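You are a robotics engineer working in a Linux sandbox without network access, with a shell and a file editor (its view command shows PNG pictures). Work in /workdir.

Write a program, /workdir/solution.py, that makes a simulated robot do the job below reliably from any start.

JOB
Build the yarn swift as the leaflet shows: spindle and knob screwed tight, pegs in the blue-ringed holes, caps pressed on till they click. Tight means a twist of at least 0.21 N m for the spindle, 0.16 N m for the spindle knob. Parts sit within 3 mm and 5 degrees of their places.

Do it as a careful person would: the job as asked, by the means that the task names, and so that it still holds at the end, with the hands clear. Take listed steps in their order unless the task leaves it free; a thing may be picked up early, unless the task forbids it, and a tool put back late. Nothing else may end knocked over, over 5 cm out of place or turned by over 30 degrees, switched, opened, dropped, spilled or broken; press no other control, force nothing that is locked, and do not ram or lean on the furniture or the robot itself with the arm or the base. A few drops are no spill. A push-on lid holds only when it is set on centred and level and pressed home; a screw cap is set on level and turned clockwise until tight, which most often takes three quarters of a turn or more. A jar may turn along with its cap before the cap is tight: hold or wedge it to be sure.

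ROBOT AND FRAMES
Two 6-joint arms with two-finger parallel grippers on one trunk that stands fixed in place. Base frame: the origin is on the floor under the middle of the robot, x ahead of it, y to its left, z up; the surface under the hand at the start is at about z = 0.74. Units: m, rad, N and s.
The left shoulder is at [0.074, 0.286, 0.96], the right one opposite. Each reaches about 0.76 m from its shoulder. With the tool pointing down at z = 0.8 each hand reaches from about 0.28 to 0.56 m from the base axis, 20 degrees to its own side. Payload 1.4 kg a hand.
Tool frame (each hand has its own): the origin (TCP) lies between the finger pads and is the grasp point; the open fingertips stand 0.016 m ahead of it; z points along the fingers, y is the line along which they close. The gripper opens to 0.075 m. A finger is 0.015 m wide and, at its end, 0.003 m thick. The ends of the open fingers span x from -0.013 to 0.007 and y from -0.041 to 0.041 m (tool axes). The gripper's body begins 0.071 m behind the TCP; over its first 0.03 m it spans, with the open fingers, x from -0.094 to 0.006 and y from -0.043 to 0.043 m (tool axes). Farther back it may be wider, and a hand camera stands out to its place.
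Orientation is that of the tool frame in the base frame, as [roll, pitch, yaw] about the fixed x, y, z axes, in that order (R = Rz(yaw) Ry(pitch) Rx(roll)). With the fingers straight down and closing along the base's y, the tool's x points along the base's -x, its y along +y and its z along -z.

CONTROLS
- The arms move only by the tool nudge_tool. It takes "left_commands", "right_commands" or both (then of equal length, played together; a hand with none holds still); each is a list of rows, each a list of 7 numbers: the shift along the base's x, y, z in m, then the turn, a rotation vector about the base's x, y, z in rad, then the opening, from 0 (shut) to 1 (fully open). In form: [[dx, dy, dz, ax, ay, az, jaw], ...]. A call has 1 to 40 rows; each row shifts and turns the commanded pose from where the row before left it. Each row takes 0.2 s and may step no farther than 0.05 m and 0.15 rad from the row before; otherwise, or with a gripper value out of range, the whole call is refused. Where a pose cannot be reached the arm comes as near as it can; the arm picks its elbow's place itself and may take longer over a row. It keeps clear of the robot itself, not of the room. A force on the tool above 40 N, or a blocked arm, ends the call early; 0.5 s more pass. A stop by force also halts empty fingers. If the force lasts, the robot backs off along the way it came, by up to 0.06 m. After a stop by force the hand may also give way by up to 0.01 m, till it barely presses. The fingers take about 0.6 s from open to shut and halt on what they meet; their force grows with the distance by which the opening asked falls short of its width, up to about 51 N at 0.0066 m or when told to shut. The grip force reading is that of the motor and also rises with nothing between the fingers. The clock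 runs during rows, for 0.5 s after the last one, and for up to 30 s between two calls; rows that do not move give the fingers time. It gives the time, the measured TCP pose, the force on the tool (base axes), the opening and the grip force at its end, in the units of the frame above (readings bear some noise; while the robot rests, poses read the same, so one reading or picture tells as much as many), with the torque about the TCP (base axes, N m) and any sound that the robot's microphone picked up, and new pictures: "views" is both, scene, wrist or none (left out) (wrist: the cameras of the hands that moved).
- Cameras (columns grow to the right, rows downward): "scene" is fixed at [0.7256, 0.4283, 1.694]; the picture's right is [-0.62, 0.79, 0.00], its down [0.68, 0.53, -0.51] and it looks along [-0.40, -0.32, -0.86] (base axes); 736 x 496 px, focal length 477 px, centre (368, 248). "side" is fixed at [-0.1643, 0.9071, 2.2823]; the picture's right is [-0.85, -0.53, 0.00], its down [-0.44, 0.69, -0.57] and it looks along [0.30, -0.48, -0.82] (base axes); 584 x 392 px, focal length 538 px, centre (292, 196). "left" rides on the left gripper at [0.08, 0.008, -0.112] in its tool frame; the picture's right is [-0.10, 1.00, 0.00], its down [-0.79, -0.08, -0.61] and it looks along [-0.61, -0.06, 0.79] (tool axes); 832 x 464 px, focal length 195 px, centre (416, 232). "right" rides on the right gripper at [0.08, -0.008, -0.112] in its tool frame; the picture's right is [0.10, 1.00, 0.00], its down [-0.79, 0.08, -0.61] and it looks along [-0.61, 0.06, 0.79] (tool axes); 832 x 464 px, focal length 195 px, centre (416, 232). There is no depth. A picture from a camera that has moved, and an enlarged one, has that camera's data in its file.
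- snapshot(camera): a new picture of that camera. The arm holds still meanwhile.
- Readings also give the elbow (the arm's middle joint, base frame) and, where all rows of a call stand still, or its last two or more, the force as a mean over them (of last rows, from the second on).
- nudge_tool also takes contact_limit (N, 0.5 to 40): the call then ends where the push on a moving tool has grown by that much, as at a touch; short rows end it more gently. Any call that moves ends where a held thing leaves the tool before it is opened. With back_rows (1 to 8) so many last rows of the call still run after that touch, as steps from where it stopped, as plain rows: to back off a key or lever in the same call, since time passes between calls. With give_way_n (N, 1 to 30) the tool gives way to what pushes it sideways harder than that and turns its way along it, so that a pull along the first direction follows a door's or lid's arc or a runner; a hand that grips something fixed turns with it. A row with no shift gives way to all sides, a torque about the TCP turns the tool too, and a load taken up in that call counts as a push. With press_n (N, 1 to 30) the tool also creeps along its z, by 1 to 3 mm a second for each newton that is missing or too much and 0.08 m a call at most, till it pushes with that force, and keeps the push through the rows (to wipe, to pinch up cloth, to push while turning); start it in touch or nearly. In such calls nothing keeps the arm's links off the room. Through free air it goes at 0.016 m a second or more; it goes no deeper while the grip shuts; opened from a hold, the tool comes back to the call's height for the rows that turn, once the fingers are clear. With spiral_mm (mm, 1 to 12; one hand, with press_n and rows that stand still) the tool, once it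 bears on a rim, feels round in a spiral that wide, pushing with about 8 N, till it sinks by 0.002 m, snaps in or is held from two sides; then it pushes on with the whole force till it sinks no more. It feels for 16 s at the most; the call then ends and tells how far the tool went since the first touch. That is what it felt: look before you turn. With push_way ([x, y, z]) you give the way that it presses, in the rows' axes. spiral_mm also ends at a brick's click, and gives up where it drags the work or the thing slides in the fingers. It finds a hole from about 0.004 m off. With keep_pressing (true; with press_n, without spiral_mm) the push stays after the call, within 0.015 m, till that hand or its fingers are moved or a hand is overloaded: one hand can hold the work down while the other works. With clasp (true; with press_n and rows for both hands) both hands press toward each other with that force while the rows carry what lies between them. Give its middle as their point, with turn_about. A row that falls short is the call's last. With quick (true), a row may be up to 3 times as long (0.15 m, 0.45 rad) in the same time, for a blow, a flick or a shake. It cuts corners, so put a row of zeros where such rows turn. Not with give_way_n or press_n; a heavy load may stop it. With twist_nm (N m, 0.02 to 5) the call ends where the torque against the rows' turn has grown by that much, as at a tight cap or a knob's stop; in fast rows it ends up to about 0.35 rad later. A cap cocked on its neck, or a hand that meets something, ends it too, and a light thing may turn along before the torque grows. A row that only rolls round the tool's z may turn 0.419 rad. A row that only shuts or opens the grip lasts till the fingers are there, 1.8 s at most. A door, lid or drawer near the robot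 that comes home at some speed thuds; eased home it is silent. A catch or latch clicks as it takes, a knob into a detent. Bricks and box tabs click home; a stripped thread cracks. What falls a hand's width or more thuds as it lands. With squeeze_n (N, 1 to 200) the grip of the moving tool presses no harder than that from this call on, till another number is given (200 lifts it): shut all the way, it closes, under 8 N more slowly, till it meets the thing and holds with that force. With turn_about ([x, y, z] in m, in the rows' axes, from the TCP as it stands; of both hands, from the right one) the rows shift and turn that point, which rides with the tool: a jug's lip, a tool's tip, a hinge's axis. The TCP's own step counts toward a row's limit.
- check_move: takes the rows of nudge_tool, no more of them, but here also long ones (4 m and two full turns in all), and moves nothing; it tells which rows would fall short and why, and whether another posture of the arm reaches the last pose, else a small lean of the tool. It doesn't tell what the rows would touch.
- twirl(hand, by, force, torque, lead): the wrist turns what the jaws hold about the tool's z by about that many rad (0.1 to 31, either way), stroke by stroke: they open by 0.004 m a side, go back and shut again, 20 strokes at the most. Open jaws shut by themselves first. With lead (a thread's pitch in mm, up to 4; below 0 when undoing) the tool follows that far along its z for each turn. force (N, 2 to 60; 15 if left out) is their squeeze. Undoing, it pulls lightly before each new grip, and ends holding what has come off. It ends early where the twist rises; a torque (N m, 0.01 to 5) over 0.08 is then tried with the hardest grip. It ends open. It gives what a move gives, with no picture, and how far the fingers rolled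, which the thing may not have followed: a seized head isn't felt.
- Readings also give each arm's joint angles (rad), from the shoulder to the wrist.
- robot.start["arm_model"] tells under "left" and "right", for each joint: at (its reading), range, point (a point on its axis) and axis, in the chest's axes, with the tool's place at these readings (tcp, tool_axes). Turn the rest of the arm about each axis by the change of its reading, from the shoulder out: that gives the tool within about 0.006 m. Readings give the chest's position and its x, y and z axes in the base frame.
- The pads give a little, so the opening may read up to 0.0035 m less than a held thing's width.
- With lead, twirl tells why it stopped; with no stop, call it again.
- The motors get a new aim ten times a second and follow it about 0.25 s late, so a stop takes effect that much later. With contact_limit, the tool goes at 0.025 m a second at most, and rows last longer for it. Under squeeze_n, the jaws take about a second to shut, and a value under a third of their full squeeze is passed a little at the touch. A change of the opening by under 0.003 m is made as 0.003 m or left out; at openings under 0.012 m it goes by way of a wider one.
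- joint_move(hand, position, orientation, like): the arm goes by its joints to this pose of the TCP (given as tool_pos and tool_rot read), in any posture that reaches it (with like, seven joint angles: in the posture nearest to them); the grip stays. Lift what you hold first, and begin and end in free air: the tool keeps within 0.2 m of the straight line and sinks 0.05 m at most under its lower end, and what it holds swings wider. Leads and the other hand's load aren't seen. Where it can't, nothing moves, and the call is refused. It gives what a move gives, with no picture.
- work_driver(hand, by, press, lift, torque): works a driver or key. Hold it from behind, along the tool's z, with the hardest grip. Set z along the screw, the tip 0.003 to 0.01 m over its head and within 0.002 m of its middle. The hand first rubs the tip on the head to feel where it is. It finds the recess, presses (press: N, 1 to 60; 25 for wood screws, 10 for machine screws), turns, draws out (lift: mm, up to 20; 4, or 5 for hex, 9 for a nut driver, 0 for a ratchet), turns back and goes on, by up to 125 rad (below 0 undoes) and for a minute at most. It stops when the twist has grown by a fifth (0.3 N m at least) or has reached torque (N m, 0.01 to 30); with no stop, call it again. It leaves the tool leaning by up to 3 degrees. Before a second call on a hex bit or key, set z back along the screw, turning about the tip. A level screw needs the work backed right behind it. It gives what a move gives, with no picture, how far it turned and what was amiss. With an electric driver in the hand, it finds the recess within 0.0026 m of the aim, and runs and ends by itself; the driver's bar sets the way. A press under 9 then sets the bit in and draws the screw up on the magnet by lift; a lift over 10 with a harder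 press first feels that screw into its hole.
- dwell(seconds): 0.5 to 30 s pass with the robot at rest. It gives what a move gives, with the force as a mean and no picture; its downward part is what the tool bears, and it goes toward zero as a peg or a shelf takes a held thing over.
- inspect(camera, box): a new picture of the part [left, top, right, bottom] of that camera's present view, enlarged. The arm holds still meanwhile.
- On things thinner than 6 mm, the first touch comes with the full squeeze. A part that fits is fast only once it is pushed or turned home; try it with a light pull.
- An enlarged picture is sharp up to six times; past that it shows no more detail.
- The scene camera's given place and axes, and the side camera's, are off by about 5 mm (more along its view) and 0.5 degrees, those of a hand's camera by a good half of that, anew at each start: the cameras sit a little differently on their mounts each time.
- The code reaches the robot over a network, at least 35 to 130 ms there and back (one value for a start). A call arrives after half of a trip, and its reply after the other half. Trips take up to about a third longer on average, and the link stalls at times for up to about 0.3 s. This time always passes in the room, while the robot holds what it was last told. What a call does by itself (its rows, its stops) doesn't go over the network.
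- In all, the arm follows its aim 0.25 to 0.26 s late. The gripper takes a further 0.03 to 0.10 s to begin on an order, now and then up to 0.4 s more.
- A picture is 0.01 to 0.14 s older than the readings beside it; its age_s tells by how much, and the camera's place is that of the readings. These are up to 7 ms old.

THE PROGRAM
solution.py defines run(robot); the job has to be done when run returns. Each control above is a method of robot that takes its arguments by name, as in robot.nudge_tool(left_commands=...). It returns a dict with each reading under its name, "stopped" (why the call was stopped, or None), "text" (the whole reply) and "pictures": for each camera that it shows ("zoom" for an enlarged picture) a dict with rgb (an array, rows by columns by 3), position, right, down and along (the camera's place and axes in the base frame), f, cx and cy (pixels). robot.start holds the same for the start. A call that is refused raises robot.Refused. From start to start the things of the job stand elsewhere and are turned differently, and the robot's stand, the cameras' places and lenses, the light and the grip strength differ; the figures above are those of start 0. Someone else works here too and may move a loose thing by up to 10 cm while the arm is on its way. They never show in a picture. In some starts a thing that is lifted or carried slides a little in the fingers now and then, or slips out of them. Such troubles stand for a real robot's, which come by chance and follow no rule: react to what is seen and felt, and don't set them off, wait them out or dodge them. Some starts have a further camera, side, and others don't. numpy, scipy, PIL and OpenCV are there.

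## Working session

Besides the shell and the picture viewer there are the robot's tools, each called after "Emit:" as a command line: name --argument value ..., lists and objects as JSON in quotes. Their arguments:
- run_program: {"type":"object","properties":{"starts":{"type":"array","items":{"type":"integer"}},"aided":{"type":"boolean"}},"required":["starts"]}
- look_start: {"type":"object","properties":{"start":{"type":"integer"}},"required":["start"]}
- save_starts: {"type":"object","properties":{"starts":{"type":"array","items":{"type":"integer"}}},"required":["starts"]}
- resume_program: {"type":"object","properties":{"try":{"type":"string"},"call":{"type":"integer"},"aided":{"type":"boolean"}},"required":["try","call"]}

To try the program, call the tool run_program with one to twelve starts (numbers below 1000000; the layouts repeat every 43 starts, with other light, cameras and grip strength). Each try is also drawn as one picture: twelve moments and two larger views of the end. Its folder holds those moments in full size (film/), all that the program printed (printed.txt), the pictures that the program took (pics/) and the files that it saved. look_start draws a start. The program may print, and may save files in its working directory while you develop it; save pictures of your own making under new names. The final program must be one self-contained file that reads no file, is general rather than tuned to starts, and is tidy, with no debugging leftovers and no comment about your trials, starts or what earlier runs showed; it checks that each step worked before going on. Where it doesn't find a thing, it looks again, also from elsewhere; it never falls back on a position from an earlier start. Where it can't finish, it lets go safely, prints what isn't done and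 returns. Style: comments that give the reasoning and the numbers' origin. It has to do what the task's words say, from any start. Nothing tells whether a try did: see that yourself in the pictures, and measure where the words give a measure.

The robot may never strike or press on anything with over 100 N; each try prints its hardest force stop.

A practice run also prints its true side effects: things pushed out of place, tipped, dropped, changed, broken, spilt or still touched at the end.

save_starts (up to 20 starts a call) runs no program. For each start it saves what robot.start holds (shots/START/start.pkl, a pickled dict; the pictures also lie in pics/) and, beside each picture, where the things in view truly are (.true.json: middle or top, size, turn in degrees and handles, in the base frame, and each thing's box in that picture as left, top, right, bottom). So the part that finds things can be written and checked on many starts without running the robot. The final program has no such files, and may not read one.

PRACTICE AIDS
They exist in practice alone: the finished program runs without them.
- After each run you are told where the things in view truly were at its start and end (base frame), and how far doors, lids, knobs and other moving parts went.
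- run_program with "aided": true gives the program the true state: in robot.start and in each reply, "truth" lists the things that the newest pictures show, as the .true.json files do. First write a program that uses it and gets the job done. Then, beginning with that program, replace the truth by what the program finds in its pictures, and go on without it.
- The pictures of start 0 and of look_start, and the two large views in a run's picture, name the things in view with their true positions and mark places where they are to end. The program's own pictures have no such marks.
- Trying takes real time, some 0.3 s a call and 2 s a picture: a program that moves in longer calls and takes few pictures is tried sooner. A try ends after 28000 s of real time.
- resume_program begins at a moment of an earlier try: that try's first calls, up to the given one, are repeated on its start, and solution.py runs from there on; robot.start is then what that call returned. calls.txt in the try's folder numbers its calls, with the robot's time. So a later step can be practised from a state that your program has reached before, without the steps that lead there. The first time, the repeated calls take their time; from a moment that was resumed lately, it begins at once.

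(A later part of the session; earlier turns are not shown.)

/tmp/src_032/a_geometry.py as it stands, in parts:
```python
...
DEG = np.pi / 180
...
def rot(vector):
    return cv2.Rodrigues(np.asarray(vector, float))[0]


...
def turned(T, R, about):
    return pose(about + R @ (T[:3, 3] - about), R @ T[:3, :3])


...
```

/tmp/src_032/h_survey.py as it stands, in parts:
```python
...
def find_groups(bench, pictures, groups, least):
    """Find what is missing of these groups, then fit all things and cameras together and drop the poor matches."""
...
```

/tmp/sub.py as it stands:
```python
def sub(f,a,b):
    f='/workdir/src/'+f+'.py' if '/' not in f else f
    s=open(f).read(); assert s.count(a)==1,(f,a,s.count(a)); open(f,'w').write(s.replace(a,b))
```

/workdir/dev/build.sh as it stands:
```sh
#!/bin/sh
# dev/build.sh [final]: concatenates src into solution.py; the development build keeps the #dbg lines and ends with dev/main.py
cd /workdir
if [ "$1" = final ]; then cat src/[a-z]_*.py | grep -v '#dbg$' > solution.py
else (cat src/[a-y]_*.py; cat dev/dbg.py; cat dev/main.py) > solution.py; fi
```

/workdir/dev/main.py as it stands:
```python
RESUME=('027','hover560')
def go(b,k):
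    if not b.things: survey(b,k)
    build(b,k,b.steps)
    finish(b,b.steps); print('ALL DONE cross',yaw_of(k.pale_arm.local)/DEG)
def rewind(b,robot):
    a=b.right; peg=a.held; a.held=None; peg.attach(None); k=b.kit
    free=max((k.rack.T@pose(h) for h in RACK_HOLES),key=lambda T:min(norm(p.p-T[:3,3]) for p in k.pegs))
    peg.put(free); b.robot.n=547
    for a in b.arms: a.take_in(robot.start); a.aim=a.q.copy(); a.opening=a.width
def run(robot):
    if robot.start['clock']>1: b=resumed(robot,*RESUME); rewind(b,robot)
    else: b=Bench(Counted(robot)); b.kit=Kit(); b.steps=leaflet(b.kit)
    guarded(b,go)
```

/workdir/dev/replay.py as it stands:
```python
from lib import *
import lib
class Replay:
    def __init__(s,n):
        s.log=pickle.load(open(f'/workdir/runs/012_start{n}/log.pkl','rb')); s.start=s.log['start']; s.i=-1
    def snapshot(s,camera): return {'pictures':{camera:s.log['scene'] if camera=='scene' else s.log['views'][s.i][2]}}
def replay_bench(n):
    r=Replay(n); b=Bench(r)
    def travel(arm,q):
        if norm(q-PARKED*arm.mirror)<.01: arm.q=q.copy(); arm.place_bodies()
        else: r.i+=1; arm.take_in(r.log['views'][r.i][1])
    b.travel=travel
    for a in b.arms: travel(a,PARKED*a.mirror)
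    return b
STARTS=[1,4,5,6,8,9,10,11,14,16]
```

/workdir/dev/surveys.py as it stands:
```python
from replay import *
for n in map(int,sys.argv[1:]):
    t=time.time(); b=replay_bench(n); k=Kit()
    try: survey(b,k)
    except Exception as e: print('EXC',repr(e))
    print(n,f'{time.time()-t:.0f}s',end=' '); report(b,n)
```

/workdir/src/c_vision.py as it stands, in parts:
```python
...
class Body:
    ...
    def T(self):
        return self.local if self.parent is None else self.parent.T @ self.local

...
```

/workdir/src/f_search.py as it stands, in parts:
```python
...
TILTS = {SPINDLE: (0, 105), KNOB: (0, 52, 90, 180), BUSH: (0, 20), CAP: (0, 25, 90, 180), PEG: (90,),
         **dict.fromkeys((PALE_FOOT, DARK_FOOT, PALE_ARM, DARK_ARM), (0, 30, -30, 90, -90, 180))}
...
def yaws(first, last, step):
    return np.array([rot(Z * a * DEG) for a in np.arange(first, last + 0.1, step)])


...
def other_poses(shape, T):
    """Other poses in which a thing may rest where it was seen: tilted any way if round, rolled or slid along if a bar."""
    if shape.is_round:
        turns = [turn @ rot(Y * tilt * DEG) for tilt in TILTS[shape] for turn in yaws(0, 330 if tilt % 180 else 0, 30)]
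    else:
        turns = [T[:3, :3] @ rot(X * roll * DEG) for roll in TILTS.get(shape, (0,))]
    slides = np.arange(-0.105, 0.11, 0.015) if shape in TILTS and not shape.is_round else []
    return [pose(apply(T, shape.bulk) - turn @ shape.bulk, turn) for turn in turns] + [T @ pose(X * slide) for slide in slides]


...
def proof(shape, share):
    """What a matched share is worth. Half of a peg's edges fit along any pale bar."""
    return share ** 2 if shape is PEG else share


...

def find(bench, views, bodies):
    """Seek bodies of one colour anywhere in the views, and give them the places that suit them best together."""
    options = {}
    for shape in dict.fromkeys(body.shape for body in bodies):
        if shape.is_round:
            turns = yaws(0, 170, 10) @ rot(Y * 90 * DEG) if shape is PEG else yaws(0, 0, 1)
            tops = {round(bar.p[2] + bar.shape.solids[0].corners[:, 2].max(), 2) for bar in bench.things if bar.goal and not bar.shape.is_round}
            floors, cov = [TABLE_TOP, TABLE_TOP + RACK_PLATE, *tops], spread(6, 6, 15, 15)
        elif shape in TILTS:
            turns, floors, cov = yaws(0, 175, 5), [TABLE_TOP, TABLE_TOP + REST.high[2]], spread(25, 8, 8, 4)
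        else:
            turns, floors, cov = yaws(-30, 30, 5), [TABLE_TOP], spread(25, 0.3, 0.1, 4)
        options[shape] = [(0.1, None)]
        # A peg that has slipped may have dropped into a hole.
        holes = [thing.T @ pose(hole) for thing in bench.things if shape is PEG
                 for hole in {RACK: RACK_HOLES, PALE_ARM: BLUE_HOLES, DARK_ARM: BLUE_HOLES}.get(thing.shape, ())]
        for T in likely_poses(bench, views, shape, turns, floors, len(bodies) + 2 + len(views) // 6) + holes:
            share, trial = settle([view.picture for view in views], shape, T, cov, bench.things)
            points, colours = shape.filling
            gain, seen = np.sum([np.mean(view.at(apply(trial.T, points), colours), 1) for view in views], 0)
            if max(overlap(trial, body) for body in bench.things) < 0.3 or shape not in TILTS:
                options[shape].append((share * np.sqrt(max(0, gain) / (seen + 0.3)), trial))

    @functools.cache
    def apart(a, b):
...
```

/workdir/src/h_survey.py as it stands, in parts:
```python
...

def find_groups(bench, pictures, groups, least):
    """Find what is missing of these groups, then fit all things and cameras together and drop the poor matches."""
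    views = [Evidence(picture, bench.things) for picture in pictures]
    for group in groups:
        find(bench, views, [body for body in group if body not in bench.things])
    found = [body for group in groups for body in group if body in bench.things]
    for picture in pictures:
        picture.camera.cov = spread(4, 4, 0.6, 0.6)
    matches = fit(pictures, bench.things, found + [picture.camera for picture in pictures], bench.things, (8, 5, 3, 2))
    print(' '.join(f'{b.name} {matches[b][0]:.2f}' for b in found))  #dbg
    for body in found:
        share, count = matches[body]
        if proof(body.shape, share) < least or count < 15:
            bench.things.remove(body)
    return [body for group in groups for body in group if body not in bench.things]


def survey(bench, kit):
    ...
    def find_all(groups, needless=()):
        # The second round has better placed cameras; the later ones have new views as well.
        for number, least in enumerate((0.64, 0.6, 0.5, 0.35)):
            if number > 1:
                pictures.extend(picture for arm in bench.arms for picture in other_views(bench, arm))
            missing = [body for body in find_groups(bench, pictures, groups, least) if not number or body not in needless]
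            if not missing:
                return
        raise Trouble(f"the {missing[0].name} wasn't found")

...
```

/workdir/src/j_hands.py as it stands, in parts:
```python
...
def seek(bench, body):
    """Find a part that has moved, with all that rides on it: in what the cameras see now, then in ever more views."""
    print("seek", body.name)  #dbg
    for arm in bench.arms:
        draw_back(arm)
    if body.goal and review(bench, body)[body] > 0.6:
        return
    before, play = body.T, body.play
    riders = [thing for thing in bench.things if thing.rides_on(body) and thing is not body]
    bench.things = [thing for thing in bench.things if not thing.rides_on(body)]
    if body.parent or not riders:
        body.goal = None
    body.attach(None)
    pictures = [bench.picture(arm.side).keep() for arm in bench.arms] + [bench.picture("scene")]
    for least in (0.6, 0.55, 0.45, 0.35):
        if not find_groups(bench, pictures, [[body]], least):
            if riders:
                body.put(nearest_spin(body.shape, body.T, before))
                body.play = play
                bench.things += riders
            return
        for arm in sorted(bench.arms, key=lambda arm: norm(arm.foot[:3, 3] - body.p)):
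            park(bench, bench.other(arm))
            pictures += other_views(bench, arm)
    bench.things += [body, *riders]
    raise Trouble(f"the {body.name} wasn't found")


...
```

View /workdir/shots/9/pics/000_scene.png

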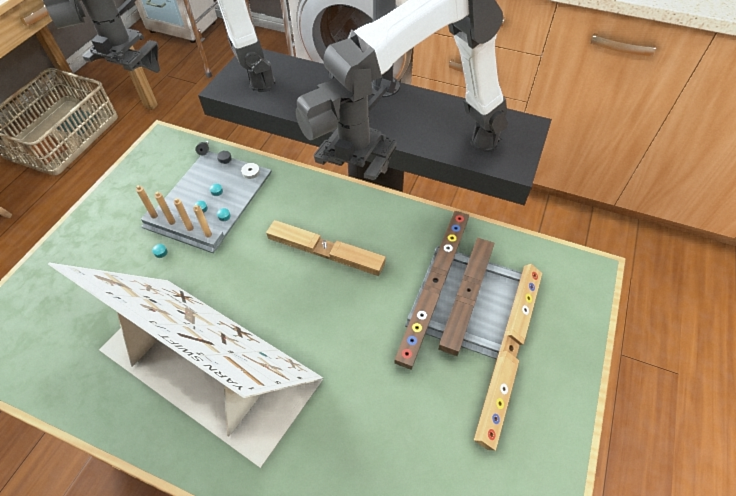

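```bash
cd /workdir; cat > /tmp/e.py <<'EOF'
exec(open('/tmp/sub.py').read())
sub('f_search','''    """Other poses in which a thing may rest where it was seen: tilted any way if round, rolled or slid along if a bar."""
    if shape.is_round:
        turns = [turn @ rot(Y * tilt * DEG) for tilt in TILTS[shape] for turn in yaws(0, 330 if tilt % 180 else 0, 30)]
    else:
        turns = [T[:3, :3] @ rot(X * roll * DEG) for roll in TILTS.get(shape, (0,))]
''','''    """Other poses in which a thing may rest where it was seen: tilted if round, rolled or slid along if a bar, else turned."""
    if shape.is_round:
        turns = [turn @ rot(Y * tilt * DEG) for tilt in TILTS[shape] for turn in yaws(0, 330 if tilt % 180 else 0, 30)]
    elif shape in TILTS:
        turns = [T[:3, :3] @ rot(X * roll * DEG) for roll in TILTS[shape]]
    else:
        turns = yaws(-15, 15, 5) @ T[:3, :3]
''')
sub('f_search','def find(bench, views, bodies):\n    """Seek bodies of one colour anywhere in the views, and give them the places that suit them best together."""',
 'def find(bench, views, bodies, spare):\n    """Seek bodies of one colour at the likeliest places, with so many to spare, and give them those that suit them best together."""')
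sub('f_search','len(bodies) + 2 + len(views) // 6) + holes','len(bodies) + spare) + holes')
sub('h_survey','''def find_groups(bench, pictures, groups, least):
    """Find what is missing of these groups, then fit all things and cameras together and drop the poor matches."""
''','''def find_groups(bench, pictures, groups, attempt):
    """Find what is missing of these groups, then fit all things and cameras together and drop the poor matches.

    Each further attempt, of four, tries more places and asks for less.
    """
''')
sub('h_survey','if body not in bench.things])\n    found','if body not in bench.things], 3 + 2 * attempt)\n    found')
sub('h_survey','if proof(body.shape, share) < least or','if proof(body.shape, share) < (0.62, 0.56, 0.48, 0.35)[attempt] or')
sub('h_survey','for number, least in enumerate((0.64, 0.6, 0.5, 0.35)):','for number in range(4):')
sub('h_survey','find_groups(bench, pictures, groups, least) if','find_groups(bench, pictures, groups, number) if')
sub('j_hands','''    for least in (0.6, 0.55, 0.45, 0.35):
        if not find_groups(bench, pictures, [[body]], least):''','''    for attempt in range(4):
        if not find_groups(bench, pictures, [[body]], attempt):''')
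EOF
python3 /tmp/e.py; grep -n "find(\|find_groups(" src/* dev/*.py /tmp/t[123].py | cut -c1-160; sh dev/build.sh; cd dev; export OMP_NUM_THREADS=1; (python3 surveys.py 9 1 > /tmp/s1.txt 2>&1 &  python3 surveys.py 8 14 > /tmp/s2.txt 2>&1; wait); cat /tmp/s1.txt /tmp/s2.txt | cut -c1-600
```

```text
src/f_search.py:190:def find(bench, views, bodies, spare):
src/h_survey.py:59:def find_groups(bench, pictures, groups, attempt):
src/h_survey.py:66:        find(bench, views, [body for body in group if body not in bench.things], 3 + 2 * attempt)
src/h_survey.py:93:            missing = [body for body in find_groups(bench, pictures, groups, number) if not number or body not in needless]
src/j_hands.py:44:        if not find_groups(bench, pictures, [[body]], attempt):
leaflet 0.96 rack 0.89 pale foot 0.95 pale arm 0.88 dark foot 0.92 dark arm 0.83 rest 0.77
cap 0.90 cap 0.68 cap 0.77 cap 0.77 bush 0.89 spindle 0.80 knob 0.95
9 55s things 19
leaflet 0.97 rack 0.85 pale foot 0.97 pale arm 0.82 dark foot 0.88 dark arm 0.83 rest 0.82
cap 0.95 cap 0.81 cap 0.96 cap 0.82 bush 0.85 spindle 0.80 knob 0.97
1 56s things 19
leaflet 0.90 rack 0.82 pale foot 0.84 pale arm 0.88 dark foot 0.90 dark arm 0.83 rest 0.86
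cap 0.70 cap 0.83 cap 0.63 cap 0.81 bush 0.88 spindle 0.77 knob 0.94
8 48s [dark foot [-3  2 -2] 1/0] things 19
leaflet 0.95 rack 0.93 pale foot 0.95 pale arm 0.75 dark foot 0.77 dark arm 0.74 rest 0.80
cap 0.89 cap 0.84 cap 0.92 cap 0.82 bush 0.96 spindle 0.82 knob 1.00
14 54s things 19
```

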